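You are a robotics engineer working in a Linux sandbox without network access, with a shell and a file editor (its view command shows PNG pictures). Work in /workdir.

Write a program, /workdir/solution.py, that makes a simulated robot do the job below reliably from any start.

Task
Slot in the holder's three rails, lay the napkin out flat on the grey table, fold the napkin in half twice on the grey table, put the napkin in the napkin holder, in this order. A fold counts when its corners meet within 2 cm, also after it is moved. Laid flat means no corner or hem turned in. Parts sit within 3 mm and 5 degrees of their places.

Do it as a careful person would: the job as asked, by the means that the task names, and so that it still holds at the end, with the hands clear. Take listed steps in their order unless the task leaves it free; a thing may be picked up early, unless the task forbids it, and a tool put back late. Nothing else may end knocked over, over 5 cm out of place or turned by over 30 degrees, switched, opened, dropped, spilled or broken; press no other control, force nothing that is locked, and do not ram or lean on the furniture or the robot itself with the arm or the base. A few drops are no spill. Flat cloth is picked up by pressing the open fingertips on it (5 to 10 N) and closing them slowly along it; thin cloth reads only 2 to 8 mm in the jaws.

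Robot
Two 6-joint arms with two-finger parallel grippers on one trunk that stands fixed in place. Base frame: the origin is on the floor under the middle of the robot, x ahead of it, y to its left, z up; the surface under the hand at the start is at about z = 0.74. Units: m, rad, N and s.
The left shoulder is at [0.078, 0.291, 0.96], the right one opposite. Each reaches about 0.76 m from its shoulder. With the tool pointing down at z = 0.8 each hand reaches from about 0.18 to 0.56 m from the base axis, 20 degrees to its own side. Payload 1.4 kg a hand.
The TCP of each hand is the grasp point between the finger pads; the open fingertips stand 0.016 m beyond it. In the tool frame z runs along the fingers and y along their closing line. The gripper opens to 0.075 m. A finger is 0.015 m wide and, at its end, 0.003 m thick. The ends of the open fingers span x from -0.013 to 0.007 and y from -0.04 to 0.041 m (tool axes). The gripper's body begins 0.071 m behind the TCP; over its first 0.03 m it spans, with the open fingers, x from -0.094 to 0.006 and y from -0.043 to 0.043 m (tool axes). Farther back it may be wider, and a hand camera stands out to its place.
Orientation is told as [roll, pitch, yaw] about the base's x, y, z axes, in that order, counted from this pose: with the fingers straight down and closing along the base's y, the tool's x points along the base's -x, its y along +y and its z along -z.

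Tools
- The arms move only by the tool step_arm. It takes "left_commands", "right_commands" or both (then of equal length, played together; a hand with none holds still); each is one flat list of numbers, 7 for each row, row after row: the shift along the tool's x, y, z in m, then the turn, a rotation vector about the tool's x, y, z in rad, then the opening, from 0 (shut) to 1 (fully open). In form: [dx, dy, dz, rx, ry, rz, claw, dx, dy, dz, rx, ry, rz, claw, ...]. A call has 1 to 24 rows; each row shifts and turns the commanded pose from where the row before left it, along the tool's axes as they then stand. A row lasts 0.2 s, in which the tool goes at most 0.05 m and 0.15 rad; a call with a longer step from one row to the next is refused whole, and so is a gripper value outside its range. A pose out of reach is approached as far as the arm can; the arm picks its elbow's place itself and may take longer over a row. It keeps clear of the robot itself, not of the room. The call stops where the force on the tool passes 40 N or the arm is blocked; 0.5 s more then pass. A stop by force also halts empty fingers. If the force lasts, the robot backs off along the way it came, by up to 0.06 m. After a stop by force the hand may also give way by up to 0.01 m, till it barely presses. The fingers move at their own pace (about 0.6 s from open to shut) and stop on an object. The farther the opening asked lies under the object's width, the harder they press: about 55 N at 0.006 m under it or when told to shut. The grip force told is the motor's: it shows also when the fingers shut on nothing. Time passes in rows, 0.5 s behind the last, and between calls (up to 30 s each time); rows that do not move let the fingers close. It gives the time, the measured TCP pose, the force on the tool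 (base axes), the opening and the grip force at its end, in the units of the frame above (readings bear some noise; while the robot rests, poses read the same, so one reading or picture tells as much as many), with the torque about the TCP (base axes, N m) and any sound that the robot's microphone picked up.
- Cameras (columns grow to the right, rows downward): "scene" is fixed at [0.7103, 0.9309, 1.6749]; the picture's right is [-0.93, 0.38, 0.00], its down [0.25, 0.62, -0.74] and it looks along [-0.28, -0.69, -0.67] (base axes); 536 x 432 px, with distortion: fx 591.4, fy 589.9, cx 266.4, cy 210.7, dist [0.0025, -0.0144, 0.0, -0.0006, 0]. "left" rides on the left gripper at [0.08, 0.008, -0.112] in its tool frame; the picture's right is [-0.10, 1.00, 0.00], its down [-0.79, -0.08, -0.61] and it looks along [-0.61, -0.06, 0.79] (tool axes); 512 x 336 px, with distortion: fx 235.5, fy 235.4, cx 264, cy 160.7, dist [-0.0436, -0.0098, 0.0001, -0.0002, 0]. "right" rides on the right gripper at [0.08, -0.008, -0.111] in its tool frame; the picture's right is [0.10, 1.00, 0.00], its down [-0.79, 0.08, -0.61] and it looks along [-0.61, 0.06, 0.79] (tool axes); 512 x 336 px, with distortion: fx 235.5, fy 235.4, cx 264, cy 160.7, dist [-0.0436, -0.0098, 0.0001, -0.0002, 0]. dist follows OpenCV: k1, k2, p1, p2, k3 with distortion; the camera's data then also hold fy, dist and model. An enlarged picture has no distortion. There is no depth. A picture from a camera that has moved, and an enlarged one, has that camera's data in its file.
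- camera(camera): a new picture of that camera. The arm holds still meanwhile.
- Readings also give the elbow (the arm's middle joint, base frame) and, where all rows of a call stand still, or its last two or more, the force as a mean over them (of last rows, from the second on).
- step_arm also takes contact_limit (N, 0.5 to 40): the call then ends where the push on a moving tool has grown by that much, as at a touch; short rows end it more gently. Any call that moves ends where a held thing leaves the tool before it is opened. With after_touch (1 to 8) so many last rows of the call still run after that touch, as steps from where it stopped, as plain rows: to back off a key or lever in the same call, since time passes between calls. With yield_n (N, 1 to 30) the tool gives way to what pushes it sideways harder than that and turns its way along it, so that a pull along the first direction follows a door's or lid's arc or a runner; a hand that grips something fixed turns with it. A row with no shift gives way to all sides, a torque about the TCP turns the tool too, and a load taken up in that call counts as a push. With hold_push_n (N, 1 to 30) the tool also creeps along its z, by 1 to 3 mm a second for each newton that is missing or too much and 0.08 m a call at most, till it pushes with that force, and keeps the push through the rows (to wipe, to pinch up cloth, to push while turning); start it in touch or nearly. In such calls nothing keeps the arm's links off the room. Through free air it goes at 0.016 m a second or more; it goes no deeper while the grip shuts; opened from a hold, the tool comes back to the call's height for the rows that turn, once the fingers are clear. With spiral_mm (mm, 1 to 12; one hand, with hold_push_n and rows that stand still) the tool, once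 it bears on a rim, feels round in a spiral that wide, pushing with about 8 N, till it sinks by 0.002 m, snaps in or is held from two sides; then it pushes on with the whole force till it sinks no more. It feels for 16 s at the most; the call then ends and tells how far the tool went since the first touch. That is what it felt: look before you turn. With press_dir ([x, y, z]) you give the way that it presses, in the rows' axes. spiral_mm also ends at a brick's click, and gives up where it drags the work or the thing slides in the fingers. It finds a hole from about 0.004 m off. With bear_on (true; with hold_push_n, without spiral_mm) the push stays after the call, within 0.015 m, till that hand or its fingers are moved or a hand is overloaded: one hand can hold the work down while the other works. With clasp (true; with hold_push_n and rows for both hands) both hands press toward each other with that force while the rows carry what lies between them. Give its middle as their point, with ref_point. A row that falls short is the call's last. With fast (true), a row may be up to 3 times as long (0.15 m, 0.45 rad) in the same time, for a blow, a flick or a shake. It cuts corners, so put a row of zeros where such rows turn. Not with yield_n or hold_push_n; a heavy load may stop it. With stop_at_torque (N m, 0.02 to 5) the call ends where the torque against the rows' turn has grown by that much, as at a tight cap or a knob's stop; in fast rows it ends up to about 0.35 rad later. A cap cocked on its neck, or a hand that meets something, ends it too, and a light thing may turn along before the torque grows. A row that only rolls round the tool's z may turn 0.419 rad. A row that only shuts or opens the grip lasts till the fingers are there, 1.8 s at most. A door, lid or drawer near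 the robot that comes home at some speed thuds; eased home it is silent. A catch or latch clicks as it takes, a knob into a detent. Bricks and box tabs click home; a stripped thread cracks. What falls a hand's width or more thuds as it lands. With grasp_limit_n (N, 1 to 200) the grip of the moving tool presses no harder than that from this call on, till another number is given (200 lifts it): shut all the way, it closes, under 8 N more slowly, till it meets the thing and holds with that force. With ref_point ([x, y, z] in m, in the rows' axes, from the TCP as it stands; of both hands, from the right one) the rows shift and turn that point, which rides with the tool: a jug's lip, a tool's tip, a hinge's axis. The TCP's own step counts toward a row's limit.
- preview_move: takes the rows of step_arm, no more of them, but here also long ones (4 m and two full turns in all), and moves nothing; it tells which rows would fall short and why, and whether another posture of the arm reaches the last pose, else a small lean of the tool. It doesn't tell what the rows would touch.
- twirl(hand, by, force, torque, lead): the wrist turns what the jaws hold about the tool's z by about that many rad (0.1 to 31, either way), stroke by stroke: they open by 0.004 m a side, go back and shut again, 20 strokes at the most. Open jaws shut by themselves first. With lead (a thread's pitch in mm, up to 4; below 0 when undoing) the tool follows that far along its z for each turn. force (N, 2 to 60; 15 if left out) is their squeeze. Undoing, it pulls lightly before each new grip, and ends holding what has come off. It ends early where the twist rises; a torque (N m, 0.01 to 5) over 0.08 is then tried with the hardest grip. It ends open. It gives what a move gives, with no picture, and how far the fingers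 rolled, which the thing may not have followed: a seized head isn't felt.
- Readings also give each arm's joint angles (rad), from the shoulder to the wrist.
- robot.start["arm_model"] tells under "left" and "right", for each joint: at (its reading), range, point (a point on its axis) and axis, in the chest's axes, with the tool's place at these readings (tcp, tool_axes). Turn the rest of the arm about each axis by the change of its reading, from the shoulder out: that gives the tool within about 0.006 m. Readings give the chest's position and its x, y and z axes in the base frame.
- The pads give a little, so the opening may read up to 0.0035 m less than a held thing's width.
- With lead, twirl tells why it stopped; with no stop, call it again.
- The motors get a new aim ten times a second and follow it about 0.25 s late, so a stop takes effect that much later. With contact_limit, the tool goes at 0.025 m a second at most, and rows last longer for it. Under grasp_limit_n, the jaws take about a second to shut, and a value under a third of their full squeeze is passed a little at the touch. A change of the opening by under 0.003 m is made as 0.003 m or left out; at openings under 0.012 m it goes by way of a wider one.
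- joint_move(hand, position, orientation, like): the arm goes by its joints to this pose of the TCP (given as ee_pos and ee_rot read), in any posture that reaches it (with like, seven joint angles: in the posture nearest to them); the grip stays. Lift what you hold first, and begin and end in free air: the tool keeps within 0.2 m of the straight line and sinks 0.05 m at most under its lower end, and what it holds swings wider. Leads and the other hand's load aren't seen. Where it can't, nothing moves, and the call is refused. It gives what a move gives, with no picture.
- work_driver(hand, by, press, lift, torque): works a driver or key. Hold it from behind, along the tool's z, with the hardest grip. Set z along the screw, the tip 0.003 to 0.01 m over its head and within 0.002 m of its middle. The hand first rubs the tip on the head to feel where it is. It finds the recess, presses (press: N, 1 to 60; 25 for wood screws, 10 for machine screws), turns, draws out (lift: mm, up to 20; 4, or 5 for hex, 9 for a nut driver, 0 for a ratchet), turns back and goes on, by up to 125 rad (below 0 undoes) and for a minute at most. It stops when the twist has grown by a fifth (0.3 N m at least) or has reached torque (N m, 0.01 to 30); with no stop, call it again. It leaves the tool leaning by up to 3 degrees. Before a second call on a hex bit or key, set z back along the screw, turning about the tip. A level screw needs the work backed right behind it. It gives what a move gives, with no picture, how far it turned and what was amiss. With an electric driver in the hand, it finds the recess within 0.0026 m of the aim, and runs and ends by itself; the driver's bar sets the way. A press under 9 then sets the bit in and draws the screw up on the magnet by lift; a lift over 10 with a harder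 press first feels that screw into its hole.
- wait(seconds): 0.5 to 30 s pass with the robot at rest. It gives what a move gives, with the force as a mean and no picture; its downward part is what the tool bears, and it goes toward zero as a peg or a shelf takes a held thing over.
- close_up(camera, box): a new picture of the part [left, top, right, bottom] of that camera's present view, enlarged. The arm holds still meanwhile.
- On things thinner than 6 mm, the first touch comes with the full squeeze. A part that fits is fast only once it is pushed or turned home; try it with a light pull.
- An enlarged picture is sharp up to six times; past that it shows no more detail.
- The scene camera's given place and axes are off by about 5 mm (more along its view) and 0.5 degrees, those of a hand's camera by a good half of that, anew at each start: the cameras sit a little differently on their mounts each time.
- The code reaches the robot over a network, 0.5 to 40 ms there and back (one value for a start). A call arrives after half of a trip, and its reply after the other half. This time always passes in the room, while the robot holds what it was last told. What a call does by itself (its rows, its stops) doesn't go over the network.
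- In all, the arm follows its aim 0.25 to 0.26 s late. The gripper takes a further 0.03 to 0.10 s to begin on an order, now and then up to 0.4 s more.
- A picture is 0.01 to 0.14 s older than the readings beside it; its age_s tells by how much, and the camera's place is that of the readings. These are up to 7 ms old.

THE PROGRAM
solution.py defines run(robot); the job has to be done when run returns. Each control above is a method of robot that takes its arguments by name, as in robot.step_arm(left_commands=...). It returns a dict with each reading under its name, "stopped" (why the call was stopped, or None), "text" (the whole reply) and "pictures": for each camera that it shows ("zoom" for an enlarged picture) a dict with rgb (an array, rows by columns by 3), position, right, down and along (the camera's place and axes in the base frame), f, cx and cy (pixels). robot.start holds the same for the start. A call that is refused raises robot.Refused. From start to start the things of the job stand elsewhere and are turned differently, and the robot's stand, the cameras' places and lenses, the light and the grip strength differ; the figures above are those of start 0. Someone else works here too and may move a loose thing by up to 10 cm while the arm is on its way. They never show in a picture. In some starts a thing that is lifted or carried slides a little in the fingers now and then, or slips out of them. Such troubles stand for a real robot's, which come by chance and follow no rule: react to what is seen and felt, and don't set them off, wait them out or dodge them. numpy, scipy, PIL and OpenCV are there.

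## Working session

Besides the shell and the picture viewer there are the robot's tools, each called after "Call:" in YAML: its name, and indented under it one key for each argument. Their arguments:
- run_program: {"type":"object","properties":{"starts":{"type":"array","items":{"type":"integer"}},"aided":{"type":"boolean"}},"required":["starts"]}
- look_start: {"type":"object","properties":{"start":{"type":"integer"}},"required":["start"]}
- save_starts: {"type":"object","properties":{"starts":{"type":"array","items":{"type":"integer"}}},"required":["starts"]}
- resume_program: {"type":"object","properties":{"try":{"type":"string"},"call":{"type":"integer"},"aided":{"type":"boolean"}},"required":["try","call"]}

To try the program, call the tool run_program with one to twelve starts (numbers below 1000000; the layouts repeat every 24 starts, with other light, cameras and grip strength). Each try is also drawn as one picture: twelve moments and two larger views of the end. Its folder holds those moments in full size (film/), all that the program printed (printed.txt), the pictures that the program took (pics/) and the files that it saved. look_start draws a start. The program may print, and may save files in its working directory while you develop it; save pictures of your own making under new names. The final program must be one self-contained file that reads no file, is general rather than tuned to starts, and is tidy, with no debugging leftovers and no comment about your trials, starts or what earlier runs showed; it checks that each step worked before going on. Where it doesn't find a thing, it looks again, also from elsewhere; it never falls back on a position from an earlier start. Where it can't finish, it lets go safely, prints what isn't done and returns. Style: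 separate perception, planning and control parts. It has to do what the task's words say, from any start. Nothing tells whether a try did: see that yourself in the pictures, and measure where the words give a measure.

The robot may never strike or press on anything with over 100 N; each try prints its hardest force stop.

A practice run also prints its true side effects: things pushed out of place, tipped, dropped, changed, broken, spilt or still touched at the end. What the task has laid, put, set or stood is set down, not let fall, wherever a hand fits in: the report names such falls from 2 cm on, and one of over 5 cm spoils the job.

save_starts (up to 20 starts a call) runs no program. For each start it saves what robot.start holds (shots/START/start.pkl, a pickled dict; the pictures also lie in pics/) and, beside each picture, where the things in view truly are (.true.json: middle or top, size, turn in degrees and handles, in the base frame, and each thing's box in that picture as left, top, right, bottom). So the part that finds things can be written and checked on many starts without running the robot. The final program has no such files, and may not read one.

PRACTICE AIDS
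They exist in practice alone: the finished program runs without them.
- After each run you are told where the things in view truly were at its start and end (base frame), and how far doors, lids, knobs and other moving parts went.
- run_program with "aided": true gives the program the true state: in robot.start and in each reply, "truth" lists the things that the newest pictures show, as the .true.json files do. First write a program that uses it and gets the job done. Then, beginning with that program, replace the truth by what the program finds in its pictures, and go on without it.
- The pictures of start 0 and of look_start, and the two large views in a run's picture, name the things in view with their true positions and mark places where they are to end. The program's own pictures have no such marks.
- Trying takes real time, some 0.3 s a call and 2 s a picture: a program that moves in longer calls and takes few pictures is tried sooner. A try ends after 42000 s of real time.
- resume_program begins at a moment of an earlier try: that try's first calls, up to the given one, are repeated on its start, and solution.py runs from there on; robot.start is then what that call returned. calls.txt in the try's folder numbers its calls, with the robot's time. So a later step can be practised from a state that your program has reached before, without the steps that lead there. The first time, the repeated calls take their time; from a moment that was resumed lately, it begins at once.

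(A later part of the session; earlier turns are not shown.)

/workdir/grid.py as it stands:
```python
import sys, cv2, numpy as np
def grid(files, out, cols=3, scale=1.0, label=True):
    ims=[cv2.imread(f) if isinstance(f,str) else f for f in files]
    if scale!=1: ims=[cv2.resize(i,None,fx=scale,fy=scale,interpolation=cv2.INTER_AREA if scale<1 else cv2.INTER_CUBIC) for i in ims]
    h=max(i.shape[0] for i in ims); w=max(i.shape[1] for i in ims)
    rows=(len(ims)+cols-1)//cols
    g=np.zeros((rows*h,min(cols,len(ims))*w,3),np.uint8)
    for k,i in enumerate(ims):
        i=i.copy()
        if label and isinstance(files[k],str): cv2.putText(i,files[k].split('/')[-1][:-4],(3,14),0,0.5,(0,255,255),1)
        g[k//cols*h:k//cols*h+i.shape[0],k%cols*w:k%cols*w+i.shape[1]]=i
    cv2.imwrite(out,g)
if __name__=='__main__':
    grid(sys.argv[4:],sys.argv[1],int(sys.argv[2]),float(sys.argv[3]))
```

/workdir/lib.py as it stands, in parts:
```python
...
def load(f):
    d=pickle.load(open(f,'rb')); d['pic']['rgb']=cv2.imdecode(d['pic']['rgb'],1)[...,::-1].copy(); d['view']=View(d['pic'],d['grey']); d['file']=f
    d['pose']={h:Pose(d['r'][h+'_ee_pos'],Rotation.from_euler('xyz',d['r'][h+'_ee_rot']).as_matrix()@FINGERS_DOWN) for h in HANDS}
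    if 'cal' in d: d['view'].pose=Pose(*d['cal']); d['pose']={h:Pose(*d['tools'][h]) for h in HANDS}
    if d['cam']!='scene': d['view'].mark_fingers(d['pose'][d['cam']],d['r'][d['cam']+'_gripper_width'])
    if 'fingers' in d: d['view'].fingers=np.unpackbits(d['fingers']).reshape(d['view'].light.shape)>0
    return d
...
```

```bash
cd /workdir && cat parts/p44* parts/p72* parts/p74* ed.py sheet.py rt.py st.py plan.py
```

```text
# =============================================================================
# Planning: where to take the napkin
# =============================================================================

class Grip:
    """A pinch of cloth next to a tip of its outline. It raises a pleat along the hem that runs toward `toward`."""

    def __init__(self, arm, corner, toward, opening=0.05):
        self.arm, self.corner, self.toward, self.opening = arm, corner, toward, opening
        self.pose, self.cost, self.lean = None, np.inf, 0.0

    @property
    def point(self):
        return self.pose @ FINGERTIP

    @property
    def at_corner(self):
        return self.corner.flaw < 2.6

    @property
    def hem(self):
        return max(self.corner.hems, key=lambda hem: hem @ self.toward) if self.at_corner else self.toward

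    def place(self, cloth, holder, margin=0.006):
        """Finds the pinch nearest to the tip that has both fingers on the cloth. Tells whether there is one."""
        tip = self.corner.point
        pose, cost = pinch_pose(self.arm, tip + 0.03 * self.corner.inward, heading(self.hem), 1.6, holder, self.lean)
        if pose is None:
            return False
        along = unit(np.cross(pose.R[:, 1], UP))
        pads = np.array([side * self.opening / 2 * pose.R[:, 1] + s * along for side in (-1, 1) for s in (-0.006, 0.006)])
        shifts = Chart((-0.06, -0.06), (0.06, 0.06), 0.002).points(0.0).reshape(-1, 3)
        depth = ndimage.distance_transform_edt(cloth) * TABLE_CHART.cell
        index = TABLE_CHART.index((tip + shifts)[:, None] + pads)
        fits = ndimage.map_coordinates(depth, np.moveaxis(index, -1, 0), order=1).min(axis=1) > margin
        fits &= np.abs(holder.inverse() @ ((tip + shifts)[:, None] + pads))[..., :2].max(axis=-1).min(axis=1) > BASE_HALF + 0.012
        if not fits.any():
            return False
        shift = shifts[fits][np.linalg.norm(shifts[fits], axis=1).argmin()]
        self.pose, self.cost = tip_pose(at_height(tip + shift, TABLE_Z), pose.R), cost
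        return True


def backed_off(pose, back=0.09):
    return pose.shifted(-back * pose.R[:, 2])


def grip_choices(napkin):
    """The corner-like tips, and the outermost points all round."""
    choices = [corner for corner in napkin.corners if corner.flaw < 3.5]
    for angle in np.arange(0, 2 * np.pi, np.pi / 8):
        tip = napkin.points[(napkin.points @ direction(angle)).argmax()]
        if all(norm(tip - other.point) > 0.03 for other in choices):
            inward = unit(napkin.points[np.linalg.norm(napkin.points - tip, axis=1) < 0.04].mean(axis=0) - tip)
            choices.append(Corner(tip, inward, (rot(0.7 * UP) @ inward, rot(-0.7 * UP) @ inward), 4.5))
    return choices


def pair_cost(one, two, shun):
    """Small for two tips that may well be the corners of one hem, with one on the left."""
    line, span = unit(two.point - one.point), norm(two.point - one.point)
    cost = 6 * max(0.0, NAPKIN_SIDE - span) + 60 * max(0.0, span - NAPKIN_SIDE - 0.03) + 0.6 * (1 + line[1])
    for corner, toward in ((one, line), (two, -line)):
        cost += np.clip(corner.flaw, 1.4, 4.5) + sum(weight for tip, weight in shun if norm(corner.point - tip) < 0.04)
        cost += 4 * (1 - max(hem @ toward for hem in corner.hems))
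    return cost - 1.5 * min(np.cross(line, one.inward)[2] * np.cross(line, two.inward)[2], 0.4)


def choose_grips(napkin, left, right, holder, shun=()):
    """A grip for each hand, as likely as can be on two corners of one hem. None if there is no pair.

    shun lists tips, each with what it costs to take it."""
    choices = grip_choices(napkin)
    pairs = [(pair_cost(one, two, shun), one, two) for one in choices for two in choices
             if norm(two.point - one.point) > 0.15 and unit(two.point - one.point)[1] < -0.1]
    best, beyond = (np.inf, None), set()
    for cost, one, two in sorted(pairs, key=lambda pair: pair[0])[:40]:
        if cost > best[0]:
            break
        grips = [Grip(left, one, unit(two.point - one.point)), Grip(right, two, unit(one.point - two.point))]
        for lean in (0.0, 0.3, 0.6):
            for grip in grips:
                grip.lean = lean
                if (grip.arm, grip.corner) in beyond or not grip.place(napkin.mask, holder):
                    beyond.add((grip.arm, grip.corner))
            if any((grip.arm, grip.corner) in beyond for grip in grips):
                break
            if min(clearance({grip.arm: backed_off(grip.pose, back) for grip in grips}) for back in (0.0, 0.09)) > 0.03:
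                best = min(best, (cost + sum(max(0.0, grip.cost - 0.4) for grip in grips), grips), key=lambda pair: pair[0])
                break
    return best[1]


def choose_tow(napkin, arms, holder, shun=()):
    """A grip for one hand, on the likeliest corner that it reaches. None if there is none."""
    def cost(corner):
        return corner.flaw + sum(weight for tip, weight in shun if norm(corner.point - tip) < 0.04)

    for corner in sorted(grip_choices(napkin), key=cost):
        for arm in sorted(arms, key=lambda arm: norm((corner.point - arm.chain.base)[:2])):
            grip = Grip(arm, corner, outward(arm, corner.point))
            if grip.place(napkin.mask, holder):
                return grip
    return None


# =============================================================================
# The job: handling cloth
# =============================================================================

def tilted(pose, angle):
    """The pose with one finger lowered and the other raised."""
    return pose.turned(angle * unit(np.cross(pose.R[:, 1], UP)), pose @ FINGERTIP)


class ClothHands:
    """Pinches, lifts and lays the napkin."""

    PRESS = 8.0
    HOLDS = 0.0006

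    def __init__(self, bench):
        self.bench, self.rig = bench, bench.rig

    def touch_down(self, poses):
        """Lowers the fingertips from just over the table onto it. Gives the poses at the height where they stand."""
        for depth in (0.007, 0.016):
            down = {arm: Way(pose.shifted(-depth * UP)) for arm, pose in poses.items()
                    if depth < 0.01 or arm.miss[2] > -0.0035}
            if down:
                self.rig.move(down, speed=0.012, free=False)
        for arm in poses:
            arm.stay()
        return {arm: tip_pose(arm.tip, pose.R) for arm, pose in poses.items()}

    def pinch(self, poses, opening, on_table=()):
        """Presses the open fingertips on the cloth, rocks them till both bear, and shuts them. Gives the arms that hold none."""
        rig = self.rig
        rig.move({arm: Way(pose.shifted(0.015 * UP), opening) for arm, pose in poses.items()}, speed=0.025, settle=0.002)
        standing = self.touch_down(poses)
        rig.move(*[{arm: Way(tilted(pose, 0.01 * part), push=-self.PRESS * UP) for arm, pose in standing.items()}
                   for part in (1.0, 1.1, -1.0, -1.1, 0.0, 0.1)], speed=0.05, free=False)
        for arm in poses:
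            log('  pressed', arm.name, ((arm.tip - poses[arm] @ FINGERTIP) * 1000).round(1), 'tilt %.1f' % np.degrees(arm.pose.R[2, 1]))  #DEV
            if arm in on_table:
                self.bench.calibration.add_touch(arm, TABLE_Z + 0.001)
            arm.stay()
        DEV['tag'] = 'low'; [rig.look(a.name) for a in poses]  #DEV
        for _ in range(2):
            if rig.move({arm: Way(opening=0.0, push=-0.9 * self.PRESS * UP) for arm in poses},
                        *[{arm: Way(push=-part * self.PRESS * UP) for arm in poses} for part in (0.85, 0.8)],
                        speed=0.009, free=False):
                break
        rig.move({arm: Way(arm.goal.shifted(0.012 * UP)) for arm in poses}, speed=0.012)
        DEV['tag'] = 'shut'; [rig.look(a.name) for a in poses]  #DEV
        log('  widths', {a.name: a.width for a in poses}, opening)  #DEV
        return [arm for arm in poses if arm.width < self.HOLDS]

    def let_go(self, arms, opening=0.04):
        self.rig.move({arm: Way(arm.goal.shifted(0.001 * UP), opening) for arm in arms},
                      *[{arm: Way(arm.goal.shifted(rise * UP)) for arm in arms} for rise in (0.002, 0.004)],
                      {arm: Way(backed_off(arm.goal.shifted(0.04 * UP), 0.04)) for arm in arms}, speed=0.025)

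    def smooth_out(self, ways, opening):
        """Lets go on the table so that each hand's outer finger draws its pleat out along that hand's way."""
        poses = {arm: tilted(arm.goal, -0.05 * np.sign(arm.goal.R[:, 1] @ way) - np.arcsin(arm.goal.R[2, 1])) for arm, way in ways.items()}
        standing = self.touch_down({arm: tip_pose(at_height(pose @ FINGERTIP, TABLE_Z + 0.002), pose.R) for arm, pose in poses.items()})
        DEV['tag'] = 'laid'; [self.rig.look(a.name) for a in ways]  #DEV
        self.rig.move({arm: Way(push=-2.5 * UP) for arm in ways},
                      *[{arm: Way(pose.shifted(part * opening / 2 * ways[arm]), min(part, 1.0) * opening, -2.5 * UP)
                         for arm, pose in standing.items()} for part in (0.3, 0.6, 0.9, 1.2, 1.35)], speed=0.03, free=False)
        DEV['tag'] = 'smoothed'; [self.rig.look(a.name) for a in ways]  #DEV
        for arm in ways:
            arm.stay()
        self.rig.move({arm: Way(arm.goal.shifted(0.015 * UP)) for arm in ways},
                      {arm: Way(backed_off(arm.goal.shifted(0.04 * UP), 0.04)) for arm in ways}, speed=0.025)

    @staticmethod
    def abreast(yaws, middle, across, span):
        """The leg that holds the hands so far apart about a middle; across points to the left hand."""
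        lean = np.clip(4 * (0.28 - span), 0.0, 0.6)
        return {arm: Way(carry_pose(middle + arm.side * span / 2 * across, yaw, lean)) for arm, yaw in yaws.items()}

    def stretch(self, yaws, middle, across, span, most):
        """Draws the hands apart till the cloth between them is taut. Gives that span."""
        left, right = self.rig.left, self.rig.right
        reached = (left.tip - right.tip) @ across
        while span < most:
            span, before = span + 0.02, reached
            self.rig.move(self.abreast(yaws, middle, across, span), speed=0.015, free=False)
            reached = (left.tip - right.tip) @ across
            log(f'  stretch {span:.3f} reached {reached:.3f}', left.width, right.width)  #DEV
            if reached < span - 0.02 or reached < min(span - 0.008, before + 0.011):
                break
        return reached


class Spreader:
    """Lays the napkin out flat: takes two corners, lets it hang from them and draws it down on the table."""

    HANG = 0.33

    def __init__(self, bench):
        self.bench, self.rig, self.hands = bench, bench.rig, ClothHands(bench)

    def aim(self, grips):
        """Hovers over the grips and finds their tips again from close by."""
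        self.bench.travel({grip.arm: backed_off(grip.pose) for grip in grips}, JAW_TRAVEL)
        DEV['tag'] = 'hover'  #DEV
        for grip in grips:
            sight = Sight(self.rig.look(grip.arm.name))
            region = np.linalg.norm(TABLE_CHART.points(TABLE_Z) - grip.point, axis=-1) < 0.06
            near = [corner for corner in sight.corners(region)
                    if norm(corner.point - grip.corner.point) < 0.035 and corner.inward @ grip.corner.inward > 0.6]
            corner = min(near, key=lambda c: c.flaw + 50 * norm(c.point - grip.corner.point), default=None)
            if corner is not None and corner.flaw < 3.5:
                log('  re-aim', grip.arm.name, ((corner.point - grip.corner.point) * 1000).round(), f'{grip.corner.flaw:.1f} -> {corner.flaw:.1f}')  #DEV
                corner.flaw = min(corner.flaw, grip.corner.flaw)
                grip.corner = corner
            grip.place(sight.cloth | ~sight.known & region, self.bench.holder)

    def take(self, grips):
        """Pinches the cloth at the grips. Gives those that hold none."""
        for tilt in (0.0, 0.02, -0.02, 0.0):
            self.aim(grips)
            empty = self.hands.pinch({grip.arm: tilted(grip.pose, tilt) for grip in grips}, grips[0].opening,
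                                     [grip.arm for grip in grips if grip.corner.flaw < 1.8])
            grips = [grip for grip in grips if grip.arm in empty]
            if not grips:
                break
            for grip in grips:
                grip.opening += 0.004
        return grips

    def tow(self, grip):
        """Draws the napkin out by one corner, along the table. Gives where it then lies."""
        holder, arm = self.bench.holder.p, grip.arm
        first, last = holder[1] - 0.2, holder[1] - 0.56
        first, last = (first, last) if arm is self.rig.right else (max(last, -0.25), first)
        x, yaw = max(holder[0] - 0.09, 0.42), tool_yaw(grip.pose)
        self.bench.rest([self.rig.other(arm)])
        self.rig.move(*[{arm: Way(carry_pose(tip, yaw))} for tip in (
            at_height(grip.point, TABLE_Z + 0.15), [x, first, TABLE_Z + self.HANG], [x, last, TABLE_Z + 0.015])], speed=0.03)
        self.hands.let_go([arm])
        return np.array([x, (first + last) / 2, TABLE_Z])

    def lift(self, grips, top):
        """Lifts both grips till the hem hangs across at top, and draws it taut. Gives the hands' yaws and span."""
        rig, hands, across = self.rig, self.hands, direction(np.pi / 2)
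        begin = {grip.arm: tool_yaw(grip.pose) for grip in grips}
        yaws = {grip.arm: begin[grip.arm] + wrap(heading(-grip.arm.side * across) - heading(grip.hem)) for grip in grips}
        line, middle = rig.left.tip - rig.right.tip, at_height((rig.left.tip + rig.right.tip) / 2, TABLE_Z + 0.12)
        span = min(norm(line), NAPKIN_SIDE - 0.04)
        rig.move({arm: Way(arm.goal.shifted(0.08 * UP)) for arm in yaws},
                 *[hands.abreast({arm: begin[arm] + part * (yaws[arm] - begin[arm]) for arm in yaws}, middle + part * (top - middle),
                                 direction(heading(line) + part * wrap(np.pi / 2 - heading(line))), span + part * max(0.0, 0.18 - span))
                   for part in (0.25, 0.5, 0.75, 1.0)], speed=0.03)
        return yaws, hands.stretch(yaws, top, across, max(span, 0.18), 0.42)

    def hang_and_lay(self, grips):
        """Lets the napkin hang from both grips and lays it down, trailing behind them. Gives where the grips end."""
        rig, hands, holder = self.rig, self.hands, self.bench.holder.p
        neat = all(grip.at_corner for grip in grips)
        away = not neat or sum(np.cross(grips[0].toward, grip.corner.inward)[2] for grip in grips) < 0
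        way, across = direction(0.0 if away else np.pi), direction(np.pi / 2)
        near, left_y = max(holder[0] - 0.275, 0.225), holder[1] - BASE_HALF - 0.025
        top = np.array([0.28 if away else near + 0.37, left_y - NAPKIN_SIDE / 2, TABLE_Z + self.HANG])
        yaws, span = self.lift(grips, top)
        DEV['tag'] = 'hang'; rig.look('scene'); napkin_truth(f'hang span {span:.3f} away {away} neat {neat} yaws {np.round(list(yaws.values()), 2)}')  #DEV
        end = np.array([near + (0.3 if away else 0.06), left_y - max(NAPKIN_SIDE, span + 0.025) / 2, TABLE_Z + 0.012])
        low = end + 0.012 * UP - 0.015 * way
        rig.move(*[hands.abreast(yaws, top + part * (low - top), across, span) for part in np.linspace(0.2, 1, 5)],
                 hands.abreast(yaws, end, across, span), speed=0.025, free=False)
        hands.smooth_out({arm: way for arm in yaws}, 0.05)
        return [end + 0.045 * way + side * (span / 2 + 0.01) * across for side in (1, -1)], end - 0.11 * way
import glob
def sub(p,a,b,n=1):
    p=glob.glob(f'/workdir/parts/{p}*.py')[0] if not p.endswith('.py') else p
    s=open(p).read(); assert s.count(a)>=1,(p,a); assert n==0 or s.count(a)==n,(p,a,s.count(a)); open(p,'w').write(s.replace(a,b))
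def cut(p,a,b,new=''):
    """replace from marker a up to (not including) marker b (None = end of file)"""
    p=glob.glob(f'/workdir/parts/{p}*.py')[0] if not p.endswith('.py') else p
    s=open(p).read(); i=s.index(a); j=len(s) if b is None else s.index(b,i+1); open(p,'w').write(s[:i]+new+s[j:])
# python3 sheet.py run cols scale [first last | cam= | tag=] : contact sheet of recorded pictures
from lib import *
runs=sorted(glob.glob('/workdir/runs/'+sys.argv[1])); cols=int(sys.argv[2]); sc=float(sys.argv[3]); sel=sys.argv[4:]
os.system('rm -f view/a.png'); ims=[]
for run in runs:
    for f in sorted(glob.glob(run+'/rec/*.pkl')):
        n=int(f[-7:-4]); d=pickle.load(open(f,'rb')); ok=True
        for s in sel:
            if s.startswith('cam='): ok&=d['cam'] in s[4:].split(',')
            elif s.startswith('tag='): ok&=any(d['tag'].startswith(t) for t in s[4:].split(','))
            elif '-' in s: a,b=s.split('-'); ok&=int(a)<=n<=int(b)
            else: ok&=n in map(int,s.split(','))
        if not ok: continue
        im=cv2.imdecode(d['pic']['rgb'],1); im=cv2.resize(im,None,fx=sc,fy=sc,interpolation=cv2.INTER_AREA if sc<1 else cv2.INTER_CUBIC)
        text(im,f"{run.split('start')[-1]}:{n} {d['cam'][0]} {d['tag']}"); ims.append(im)
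grid(ims,'view/a.png',cols); print(len(ims))
import sys,glob,re
for d in sorted(glob.glob('runs/'+sys.argv[1])):
    print('==',d[5:]); last=''
    for l in open(d+'/log.txt'):
        if 'truth: rail' in l: last=re.sub(r'\s+',' ',l.split('truth: rail')[1].split('believed')[0])
        elif l.startswith('  STATE') and l.split()[2] in sys.argv[2].split(','): print(re.sub(r'\s+',' ',l.strip()[6:]),' TRUE',last)
        elif any(k in l for k in ('TEXT','LOST','not seen','none','UNREACHED','RESYNC','Traceback','RAIL ')): print(l.strip()[:170])
import sys,glob,re
for d in sorted(glob.glob('runs/'+sys.argv[1])):
    out=[]
    for l in open(d+'/log.txt'):
        if l.startswith('NAPKIN round'): out.append('\n  R'+l.split()[2]+' '+re.search(r'open (\S+)',l)[1]+' '+re.sub(r'[. ]+',',',l.split('sides [')[1].strip()[:-2]))
        elif l.startswith('GRIPS'): out.append(' G'+str([(x[1],x[2]) for x in eval(l[5:])]).replace(' ',''))
        elif l.startswith('NAPKIN hang'): w=l.split(); out.append(f' span{w[3]} {"away" if w[5]=="True" else "toward"}')
        elif l.startswith('  widths'): out.append(' w'+'/'.join(f'{v*1000:.0f}' for v in eval(l[8:l.index('}')+1]).values()))
        elif l.startswith(('TOW','SHORT','TAKE','FIX','FOLD','DONE')): out.append(' '+l.split()[0])
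        elif 'TEXT' in l and 'left the tool' not in l: out.append(' !'+('body' if 'body' in l else 'other' if 'other arm' in l else 'blocked' if 'blocked' in l else 'force' if 'force' in l else 'joint'))
    print(d[5:],''.join(out))
# python3 plan.py runglob tagprefix [cols] : top-down mosaics of the surveys
from lib import *
import itertools
os.system('rm -f view/a.png'); ims=[]; cols=int(sys.argv[3]) if len(sys.argv)>3 else 4; cell=float(sys.argv[4]) if len(sys.argv)>4 else .0015
for run in sorted(sum([glob.glob('runs/'+g) for g in sys.argv[1].split(',')],[])):
    R=[]
    for f in sorted(glob.glob(run+'/rec/*.pkl')):
        d=pickle.load(open(f,'rb'))
        if d['cam']!='scene' and any(d['tag'].startswith(t) for t in sys.argv[2].split(',')): R.append((int(f[-7:-4]),d['tag'],f))
    groups=[]
    for n,t,f in R:
        if groups and groups[-1][-1][1]==t and n-groups[-1][-1][0]<=1: groups[-1].append((n,t,f))
        else: groups.append([(n,t,f)])
    for g in groups:
        D=[load(f) for _,_,f in g]; S=[Sight(d['view']) for d in D]; ko=np.zeros(TABLE_CHART.shape,bool); n=Napkin(S)
        c=n.centre if n.found else np.array([.42,-.1,0]); ch=Chart(c-.24,c+.24,cell); P=ch.points(TABLE_Z+.001)
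        best=np.full(ch.shape,np.inf); im=np.zeros(ch.shape+(3,),np.uint8)
        for d in D:
            v=d['view']; px=v.project(P); dist=np.linalg.norm(P-v.pose.p,axis=-1); dist[~v.shows(px)|(v.sample(v.fingers,px)>0)|((P-v.pose.p)@v.pose.R[:,2]<.6*dist)]=np.inf
            m=dist<best; best[m]=dist[m]; im[m]=np.dstack([v.sample(v.rgb[...,k],px) for k in (2,1,0)])[m]
        im=np.clip(im*(150/max(np.median(im[np.isfinite(best)]),60)),0,255).astype(np.uint8)
        T=[t for d in D for t in (d['truth'] or []) if t['name']=='napkin']
        if T:
            for p in np.array(T[0]['own_corners']): dots(im,ch.index(p)[::-1],(0,255,0),1,2)
        im=im[::-1,::-1].copy(); text(im,f"{run.split('start')[-1]}:{g[0][0]} {g[0][1]} {T[0]['lies_open'] if T else ''}"); ims.append(im)
grid(ims,'view/a.png',cols); print(len(ims))
```

```bash
cd /workdir && grep -n -A200 'CHECKPOINT' runs/023_start45/log.txt | grep -v 'cal chi' | tail -62 | cut -c1-230
```

```text
174-  STATE left clear [-0.4  2.4 65.9] [-0.5 -0.2  0.2] [0.3, 0.2, -2.0] 0.0182
175-    t=104.4 real=239 l n=14 tip=[342.1 255.7 952.4] miss=[-0.2  1.8  0.7] rot=[ 0.1  0.3 -0.4] lag=[  4. -24.   9.  23. -15. -31.] F=[4.2, -0.4, 0.5] w=0.0733 gf=0.0 
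176-  pic 36 left rails
177-RAILS [([0.304, 0.084], -92)]
178-    t=107.4 real=244 l n=6 tip=[303.5 148.6 829.6] miss=[ 1.9 -1.4  2.7] rot=[-0.2 -0.4  0. ] lag=[ 11.  16.   7. -11.  17.  19.] F=[0.1, 1.1, 3.7] w=0.0277 gf=0.1 
179-  pic 37 left aim
180-  aim [ 3.1 -6.1  0.7] 1.1
181-    t=108.8 real=247 l n=4 tip=[305.7 142.5 775.7] miss=[ 1.5 -1.4  1.7] rot=[-0.4 -0.1 -0.1] lag=[  8.  16.  11. -14.  10.  13.] F=[0.7, 0.8, 2.9] w=0.0277 gf=0.0 
182-    t=109.5 real=248 l n=1 tip=[307.3 140.7 776.1] miss=[-0.1  0.4  1.3] rot=[ 0.1  0.2 -0. ] lag=[ -9. -23. -15.  20. -13. -16.] F=[0.4, -0.6, -2.9] w=0.0277 gf=0.2 
183-  pic 38 left aim
184-  aim [ 0.1 -0.9  0.1] 0.3
185-    t=110.7 real=251 l n=3 tip=[303.3 142.  749.5] miss=[ 3.7 -1.8  2.8] rot=[-0.1 -0.6 -0.1] lag=[  3.  16.   5. -11.  -8.  16.] F=[-1.4, 1.2, 2.9] w=0.0277 gf=0.0 
186-    t=111.5 real=252 l n=1 tip=[304.8 141.8 750. ] miss=[ 2.2 -1.6  2.3] rot=[-0.  -0.4 -0.2] lag=[  5. -25. -18.  16.  15. -16.] F=[0.5, 0.2, -2.7] w=0.0277 gf=0.0 
187-    t=112.2 real=253 l n=1 tip=[309.4 139.6 753. ] miss=[-2.4  0.7 -0.6] rot=[0.  0.3 0.1] lag=[  9. -26. -12.  16.  12. -12.] F=[-0.4, -0.9, -3.2] w=0.0277 gf=0.0 
188-    t=112.9 real=254 l n=1 tip=[306.2 142.1 752. ] miss=[ 0.8 -1.9  0.4] rot=[-0.2 -0.3  0.1] lag=[ 11. -26.  11.  12. -12.  19.] F=[2.7, -1.9, -2.4] w=0.0277 gf=0.0 
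189-    t=113.8 real=257 l n=2 tip=[304.3 141.9 751.4] miss=[ 2.7 -1.7  1. ] rot=[-0.2 -0.6  0.1] lag=[  9. -26.   8.   8.  -8.  17.] F=[2.8, -2.1, -0.7] w=0.0112 gf=50.5 
190-    t=115.3 real=261 l n=5 tip=[307.4 140.1 814. ] miss=[-0.4  0.1  0.4] rot=[ 0.1 -0.2 -0.2] lag=[ 11. -31.  -9.  11.  -8.  14.] F=[0.6, 0.8, -3.4] w=0.0112 gf=50.0 
191-  pic 39 left held
192-  hold [ 3.  -0.2 -0. ] [-0.  0. -0.] w 0.0112
193-    t=119.7 real=276 l n=16 tip=[478.8  34.1 814.2] miss=[-0.1  2.7  6.4] rot=[ 0.5 -0.3 -0.1] lag=[-10. -43.   4. -13.  22.  15.] F=[8.1, -7.4, -0.7] w=0.0112 gf=49.7 
194-  pic 40 left over
195-  hold [ 1.5 -0.2 -0. ] [-0.  0.  0.] w 0.0112
196-  holder right agree 83 [ 3.5  1.3  2.9 11.9 -1.8 -0.3]
197-    truth: rail [  -6. -123.   90.] yaw 176.0 tilt 29 [0.786, 0.875] believed [  -7.5 -123.3   92.4] 175.5 holder [0.54  0.155] 0
198-    t=120.9 real=281 l n=3 tip=[488.3  33.4 806.3] miss=[-3.8  4.  -2.1] rot=[1.  0.8 0.1] lag=[-10.  16.   8. -11.  19. -16.] F=[-1.8, 1.3, 1.3] w=0.0112 gf=50.0 
199-    t=121.6 real=283 l n=1 tip=[483.1  38.3 800.7] miss=[ 1.4 -0.9  3.5] rot=[-0.4 -0.3 -0.1] lag=[-11. -26.   6.  12.  18.  11.] F=[3.6, -5.0, -1.7] w=0.0112 gf=50.4 
200-    t=122.4 real=285 l n=1 tip=[484.8  38.3 804.3] miss=[-0.2 -0.9 -0.1] rot=[-0.  -0.1 -0.2] lag=[ -8. -31.  -0.   3. -11. -17.] F=[-2.7, 2.8, -2.4] w=0.0112 gf=50.2 
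201-  pic 41 left over
202-  hold [ 1.5 -0.2 -0. ] [-0.  0.  0.] w 0.0112
203-  holder right agree 79 [ 4.9  1.7  4.1 11.8 -6.4  3.1]
204-    truth: rail [  -1. -120.   80.] yaw 175.0 tilt 30 [0.775, 0.865] believed [  -3.3 -120.3   82.2] 174.9 holder [0.54  0.155] 0
205-    t=123.2 real=288 l n=1 tip=[490.1  33.7 808.9] miss=[-4.   3.9 -5.8] rot=[1.  0.8 0.1] lag=[-10. -17.  21. -21.   2.  -4.] F=[-5.7, 3.6, -0.6] w=0.0112 gf=50.7 
206-    t=124.3 real=291 l n=1 tip=[485.7  36.9 797.4] miss=[0.4 0.6 5.7] rot=[ 0.2 -0.2 -0. ] lag=[-10. -22.   0.  -0.  18.  14.] F=[-5.0, 4.0, -1.2] w=0.0112 gf=49.7 
207-    t=125.0 real=293 l n=1 tip=[490.   34.5 810.1] miss=[-3.9  3.1 -7. ] rot=[ 1.1  0.8 -0.2] lag=[ -8. -22.  23.   1.  24.  12.] F=[-3.1, 4.3, -1.8] w=0.0112 gf=50.2 
208-    t=125.8 real=295 l n=1 tip=[485.5  37.6 801.2] miss=[ 0.6 -0.1  1.9] rot=[-0.1 -0.1 -0.1] lag=[  7. -22.  15.  -8.  23. -17.] F=[5.9, -5.1, -0.3] w=0.0112 gf=50.2 
209-    t=127.2 real=298 l n=4 tip=[486.7  36.6 785.5] miss=[-5.5  1.2 -0.5] rot=[ 0.   1.4 -0.1] lag=[ 15.  12.  40.  47. -39.  16.] F=[2.0, 1.9, 1.5] w=0.011 gf=50.1 
210-  pic 42 left post
211-  holder right agree 83 [ 2.9  2.5  3.2 14.2  3.4  2.6]
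212-    truth: rail [   3. -120.   62.] yaw 176.0 tilt 31 [0.756, 0.848] believed [   0.1 -121.8   64.7] 175.6 holder [0.54  0.155] 0
213-  STATE right post [-0.1  6.8 44.7] [-23.5  19.5  -0.3] [2.0, 1.9, 1.5] 0.011
214-    t=128.7 real=303 l n=4 tip=[488.7  35.5 774. ] miss=[-5.8  2.4  5. ] rot=[0.3 1.6 0.5] lag=[ -7.  44. -15.  62. -54.  -7.] F=[3.5, -3.7, 5.8] w=0.011 gf=50.1 
215-  pic 43 left level
216-  holder right agree 82 [ 0.9  0.   1.  12.1  9.   3.6]
217-    truth: rail [   6. -122.   50.] yaw 174.0 tilt 28 [0.747, 0.833] believed [   3.9 -123.1   53.1] 173.6 holder [0.54  0.155] 0
218-  STATE right level [-3.9  8.1 33.1] [-21.1  18.3  -2.9] [3.5, -3.7, 5.8] 0.011
219-    t=130.2 real=308 l n=4 tip=[489.9  33.1 774.5] miss=[-5.1 -3.7  2. ] rot=[-0.5  0.8  0.5] lag=[ 24.  48. -14. -10. -64.  10.] F=[-2.6, 7.3, 3.4] w=0.011 gf=50.4 
220-  pic 44 left wedged
221-  holder right agree 79 [ 2.7 -1.2  1.3  6.8  1.2  4.5]
222-    truth: rail [   6. -123.   49.] yaw 173.0 tilt 28 [0.747, 0.831] believed [   3.7 -124.5   52.2] 172.9 holder [0.54  0.155] 0
223-  STATE right wedged [-3.7  9.5 32.2] [-20.9  17.9  -3.7] [-2.6, 7.3, 3.4] 0.011
224-    t=132.5 real=315 l n=4 tip=[487.6  29.1 767.1] miss=[2.3 4.1 7.1] rot=[ 0.4 -0.5  0.8] lag=[  4.  13.   3.   4.  -4. -10.] F=[-4.4, 2.9, 0.8] w=0.0184 gf=0.9 
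225-  pic 45 left open
226-  holder right agree 83 [ 4.2  2.   3.2 10.3 -1.   9.3]
227-    truth: rail [  12. -138.   20.] yaw 166.0 tilt 42 [0.747, 0.773] believed [  -0.1 -132.4   43.3] 172.1 holder [0.54  0.155] 0
228-  STATE right open [ 0.1 17.4 23.3] [-20.2  17.6  -4.7] [-4.4, 2.9, 0.8] 0.0184
229-    t=134.4 real=320 l n=6 tip=[468.5   7.2 838.5] miss=[-0.8  2.  -2.4] rot=[ 1.2  0.1 -0.1] lag=[ 13.  -7. -38.  34.   6.  18.] F=[5.8, -4.5, -0.4] w=0.0182 gf=0.0 
230-  pic 46 left clear
231-  holder right agree 78 [ 6.1  0.1  2.8 11.7 -4.7 -2.8]
232-    truth: rail [   8. -151.   11.] yaw 168.0 tilt 98 [0.74, 0.761] believed [ -19.6 -151.5  118.9] 173.4 holder [0.54  0.155] 0
233-  STATE right clear [19.6 36.5 98.9] [-18.   19.7  -3.3] [5.8, -4.5, -0.4] 0.0182
234-    t=136.3 real=324 l n=6 tip=[508.3 159.  922.7] miss=[-6.  -3.9  5.3] rot=[-0.1  0.9 -0.7] lag=[ -1. -26.  -8.  21. -22. -20.] F=[10.8, -3.3, 1.9] w=0.0751 gf=0.0 
235-  pic 47 left end
```

```bash
cd /workdir && grep -v 'cal chi' runs/023_start27/log.txt | tail -28 | cut -c1-230; echo; grep -v 'cal chi' runs/023_start31/log.txt | tail -22 | cut -c1-200
```

```text
RAILS [([0.203, 0.329], -88)]
    t=120.9 real=260 l n=24 tip=[223.2 275.1 840.3] miss=[  4.7  -8.  -11.9] rot=[ 7.1  2.1 20.4] lag=[13. 10. 17. -8. 12. 44.] F=[-0.2, 0.8, 2.3] w=0.0347 gf=0.1 
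    t=122.4 real=262 l n=4 tip=[228.4 267.5 825.4] miss=[-0.5 -0.5  2.9] rot=[-0.1 -0.3  0.1] lag=[10.  4. 16. -7. 12. 18.] F=[0.0, 0.9, 1.7] w=0.0288 gf=0.1 
  pic 37 left aim
  aim [-3.6 -6.6 -0.5] -1.9
    t=123.9 real=265 l n=4 tip=[202.9 260.2 772.8] miss=[ 3.2 -0.6  3. ] rot=[-0.3 -0.7 -0.1] lag=[ 9.  5. 10. -9. -1. 14.] F=[0.3, 2.6, 3.0] w=0.0288 gf=0.2 
    t=124.6 real=267 l n=1 tip=[209.1 258.5 774. ] miss=[-3.   1.1  1.7] rot=[-0.4  0.6  0.2] lag=[ -3. -26.  -9.  23. -16. -25.] F=[-0.6, 1.5, -3.0] w=0.0288 gf=0.1 
    t=125.3 real=268 l n=1 tip=[206.7 257.5 775.7] miss=[-0.5  2.2  0.1] rot=[0.2 0.5 0.5] lag=[-18. -20.   7.  29. -12. -25.] F=[2.4, -1.0, -2.7] w=0.0288 gf=0.0 
    t=126.1 real=269 l n=1 tip=[202.4 259.1 776.2] miss=[ 3.7  0.6 -0.4] rot=[ 0.4 -0.8  0.2] lag=[-15.  12. -12.  11.  17. -19.] F=[-3.2, -1.3, 1.2] w=0.0288 gf=0.0 
  pic 38 left aim
  aim [-0.1  0.6 -2.5] 0.1
    t=127.3 real=272 l n=3 tip=[192.  260.6 751.6] miss=[ 6.6 -0.3  0.3] rot=[ 0.1 -1.3  0.4] lag=[ -9.  11.  11. -27.  14. -11.] F=[0.0, -1.6, 2.9] w=0.0288 gf=0.0 
    t=128.0 real=273 l n=1 tip=[204.8 261.8 752.1] miss=[-6.1 -1.5 -0.2] rot=[-0.2  0.5  0. ] lag=[ -5. -27.   6. -27.  11.  18.] F=[0.3, -2.1, -3.2] w=0.0288 gf=0.1 
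    t=128.8 real=275 l n=1 tip=[205.  261.8 753.1] miss=[-6.4 -1.5 -1.2] rot=[-0.3  1.2 -0.5] lag=[ 14. -17.  19. -22. -16.  14.] F=[3.0, 1.4, -2.2] w=0.0288 gf=0.0 
    t=129.6 real=276 l n=1 tip=[195.5 261.4 750.9] miss=[ 3.2 -1.   1. ] rot=[ 0.1 -0.7  0.1] lag=[ 20.   7.  17.  10. -17.  -7.] F=[-0.3, 1.1, 1.9] w=0.0288 gf=0.1 
    t=130.5 real=278 l n=2 tip=[192.9 260.7 750.8] miss=[ 5.8 -0.4  1.1] rot=[ 0.4 -1.1  0.2] lag=[ 17.   5.   9.   9. -12.  -2.] F=[-0.4, -0.1, 2.5] w=0.0112 gf=51.0 
    TEXT stopped in row 5 (left hand): the held thing left the tool; the commanded pose is now the measured one
    t=132.7 real=283 l n=5 tip=[200.7 259.7 814. ] miss=[-2.1  0.6 -0.1] rot=[0.3 0.6 0.7] lag=[  9. -25. -12.  20. -12.  -3.] F=[0.9, 0.3, -0.6] w=0.0 gf=38.9 stopped in row 5 (left hand): the held thing left the tool; the comman
  pic 39 left held
  LOST 0.0
    t=138.2 real=292 l n=24 tip=[251.5 385.9 910. ] miss=[25.4 17.3  8.8] rot=[ -0.7  -5.  -27.1] lag=[-11. -17. -10.  13. -12. -34.] F=[1.3, -0.6, -2.9] w=0.0637 gf=0.1 
    t=139.7 real=294 l n=5 tip=[276.4 403.  920. ] miss=[ 0.4  0.2 -1.2] rot=[-0.1  0.5 -0.5] lag=[-10. -16. -18.  17. -14. -26.] F=[1.2, -1.7, -1.9] w=0.0726 gf=0.1 
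  pic 40 left rails
    t=142.4 real=300 l n=7 tip=[275.5 255.8 949.8] miss=[ 1.4  0.9 -1. ] rot=[0.6 0.4 0.3] lag=[ 11. -13. -19.  14.  -7.  23.] F=[0.0, 1.2, -2.7] w=0.0726 gf=0.1 
  pic 41 left rails
RAILS []
    t=146.6 real=308 l n=15 tip=[466.9 298.9 937.8] miss=[ 1.4 -0.7 -0.3] rot=[-0.1  0.   0.1] lag=[ -9.  30. -28.  19.  13.  21.] F=[-9.3, 0.3, -3.0] w=0.0726 gf=0.1 
  pic 42 left end

  holder far agree 76 [-5.5 -3.2 -3.9  9.6 -6.4  7.6]
    truth: rail [115.  -1.  20.] yaw -90.0 tilt 0 [0.748, 0.772] believed [114.    1.2  15.4] 90.7 holder [0.44  0.205] 0
  STATE far open [ 1.2  1.  -4.6] [1.7 2.6 0.7] [-5.2, 0.3, 0.2] 0.0181
    t=72.2 real=155 l n=6 tip=[560.3 279.2 831.9] miss=[-0.9  0.4 -0.2] rot=[0.4 0.2 0.1] lag=[ -8. -25. -13.  16.  -9. -14.] F=[-0.4, -0.5, -2.2] w=0.0181 gf=0.0 
  pic 24 left clear
  holder far agree 133 [-4.6 -1.2 -4.2 11.2 -2.3  8.5]
    truth: rail [114.  -1.  20.] yaw -90.0 tilt 0 [0.748, 0.772] believed [117.8  -0.6  98. ] 90.7 holder [0.44  0.205] 0
  STATE far clear [-0.6 -2.8 78. ] [0.3 2.9 0.7] [-0.4, -0.5, -2.2] 0.0181
    t=75.5 real=161 l n=13 tip=[237.2 323.3 953.9] miss=[ 2.8 -0.9 -2.1] rot=[ 0.1 -0.2 -0.2] lag=[ -3. -19.  18.  -1. -13. -14.] F=[3.1, -2.4, 2.0] w=0.0741 gf=0.1 
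  pic 25 left rails
RAILS [([0.246, 0.197], -90), ([0.215, 0.174], -88), ([0.579, 0.21], -89)]
    t=79.5 real=170 l n=14 tip=[577.2 272.1 828.1] miss=[0.4 1.1 3.5] rot=[ 0.1 -0.7 -0. ] lag=[  9. -29.  70. -34.  18.  17.] F=[-7.5, 1.3, -0.3] w=0.0283 gf=0.0 
  pic 26 left aim
  aim: none
    t=82.9 real=175 l n=14 tip=[242.6 323.4 954.7] miss=[-2.5 -1.  -2.9] rot=[-0.   0.7 -0.1] lag=[ -5. -25.  25. -17. -15. -14.] F=[2.6, -2.1, 1.7] w=0.0741 gf=0.1 
  pic 27 left rails
RAILS [([0.246, 0.198], -90), ([0.215, 0.174], -88), ([0.579, 0.209], -89)]
    t=87.1 real=182 l n=14 tip=[585.2 273.1 832.7] miss=[-7.4 -0.8 -1.3] rot=[0.3 1.  0.1] lag=[ 14. -49. 131. -44.  18.  24.] F=[-5.6, 1.7, -0.1] w=0.0291 gf=0.1 
  pic 28 left aim
  aim: none
    t=90.5 real=188 l n=14 tip=[434.2 203.  940.2] miss=[-2.4  0.5  0.4] rot=[-0.1  0.2  0.4] lag=[  9. -36.  28. -18.   4.  23.] F=[6.9, -1.7, 2.8] w=0.0741 gf=0.0 
  pic 29 left end
```

```bash
cd /workdir && cat lib.py && python3 - <<'E'
from lib import *
ims=[]
for r,n in (('023_start27',39),('023_start27',40),('023_start27',41),('023_start45',47)):
    d=pickle.load(open(f'runs/{r}/rec/{n:03d}.pkl','rb')); im=cv2.imdecode(d['pic']['rgb'],1); ims.append(cv2.resize(im,None,fx=1.6,fy=1.6,interpolation=cv2.INTER_CUBIC))
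grid(ims,'view/a.png',2)
E
```

```text
import glob,pickle,json,sys,time,os
src=''.join(open(f).read() for f in sorted(glob.glob('/workdir/parts/p[0-9]*.py')))
exec(compile(src,'all_parts','exec'))
from grid import grid
np.set_printoptions(precision=4, suppress=True, linewidth=170)
def big(v,s=1): return cv2.resize(v.rgb[...,::-1].copy(),None,fx=s,fy=s,interpolation=cv2.INTER_CUBIC)
def dots(im,P,col,s=1,r=1):
    for p in np.reshape(P,(-1,2)): cv2.circle(im,tuple((((p+.5)*s-.5)*16).astype(int)),int(r*16),col,-1,cv2.LINE_AA,4)
def text(im,t,y=14): cv2.putText(im,t,(3,y),0,0.5,(0,0,0),3); cv2.putText(im,t,(3,y),0,0.5,(0,255,255),1)
def load(f):
    d=pickle.load(open(f,'rb')); d['pic']['rgb']=cv2.imdecode(d['pic']['rgb'],1)[...,::-1].copy(); d['view']=View(d['pic'],d['grey']); d['file']=f
    d['pose']={h:Pose(d['r'][h+'_ee_pos'],Rotation.from_euler('xyz',d['r'][h+'_ee_rot']).as_matrix()@FINGERS_DOWN) for h in HANDS}
    if 'cal' in d: d['view'].pose=Pose(*d['cal']); d['pose']={h:Pose(*d['tools'][h]) for h in HANDS}
    if d['cam']!='scene': d['view'].mark_fingers(d['pose'][d['cam']],d['r'][d['cam']+'_gripper_width'])
    if 'fingers' in d: d['view'].fingers=np.unpackbits(d['fingers']).reshape(d['view'].light.shape)>0
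    return d
def recs(run): return [load(f) for f in sorted(glob.glob(f'/workdir/runs/{run}/rec/*.pkl'))]
def shot(k):
    return pickle.load(open(f'/workdir/shots/{k}/start.pkl','rb')), json.load(open(f'/workdir/shots/{k}/pics/000_scene.true.json'))['things']
```

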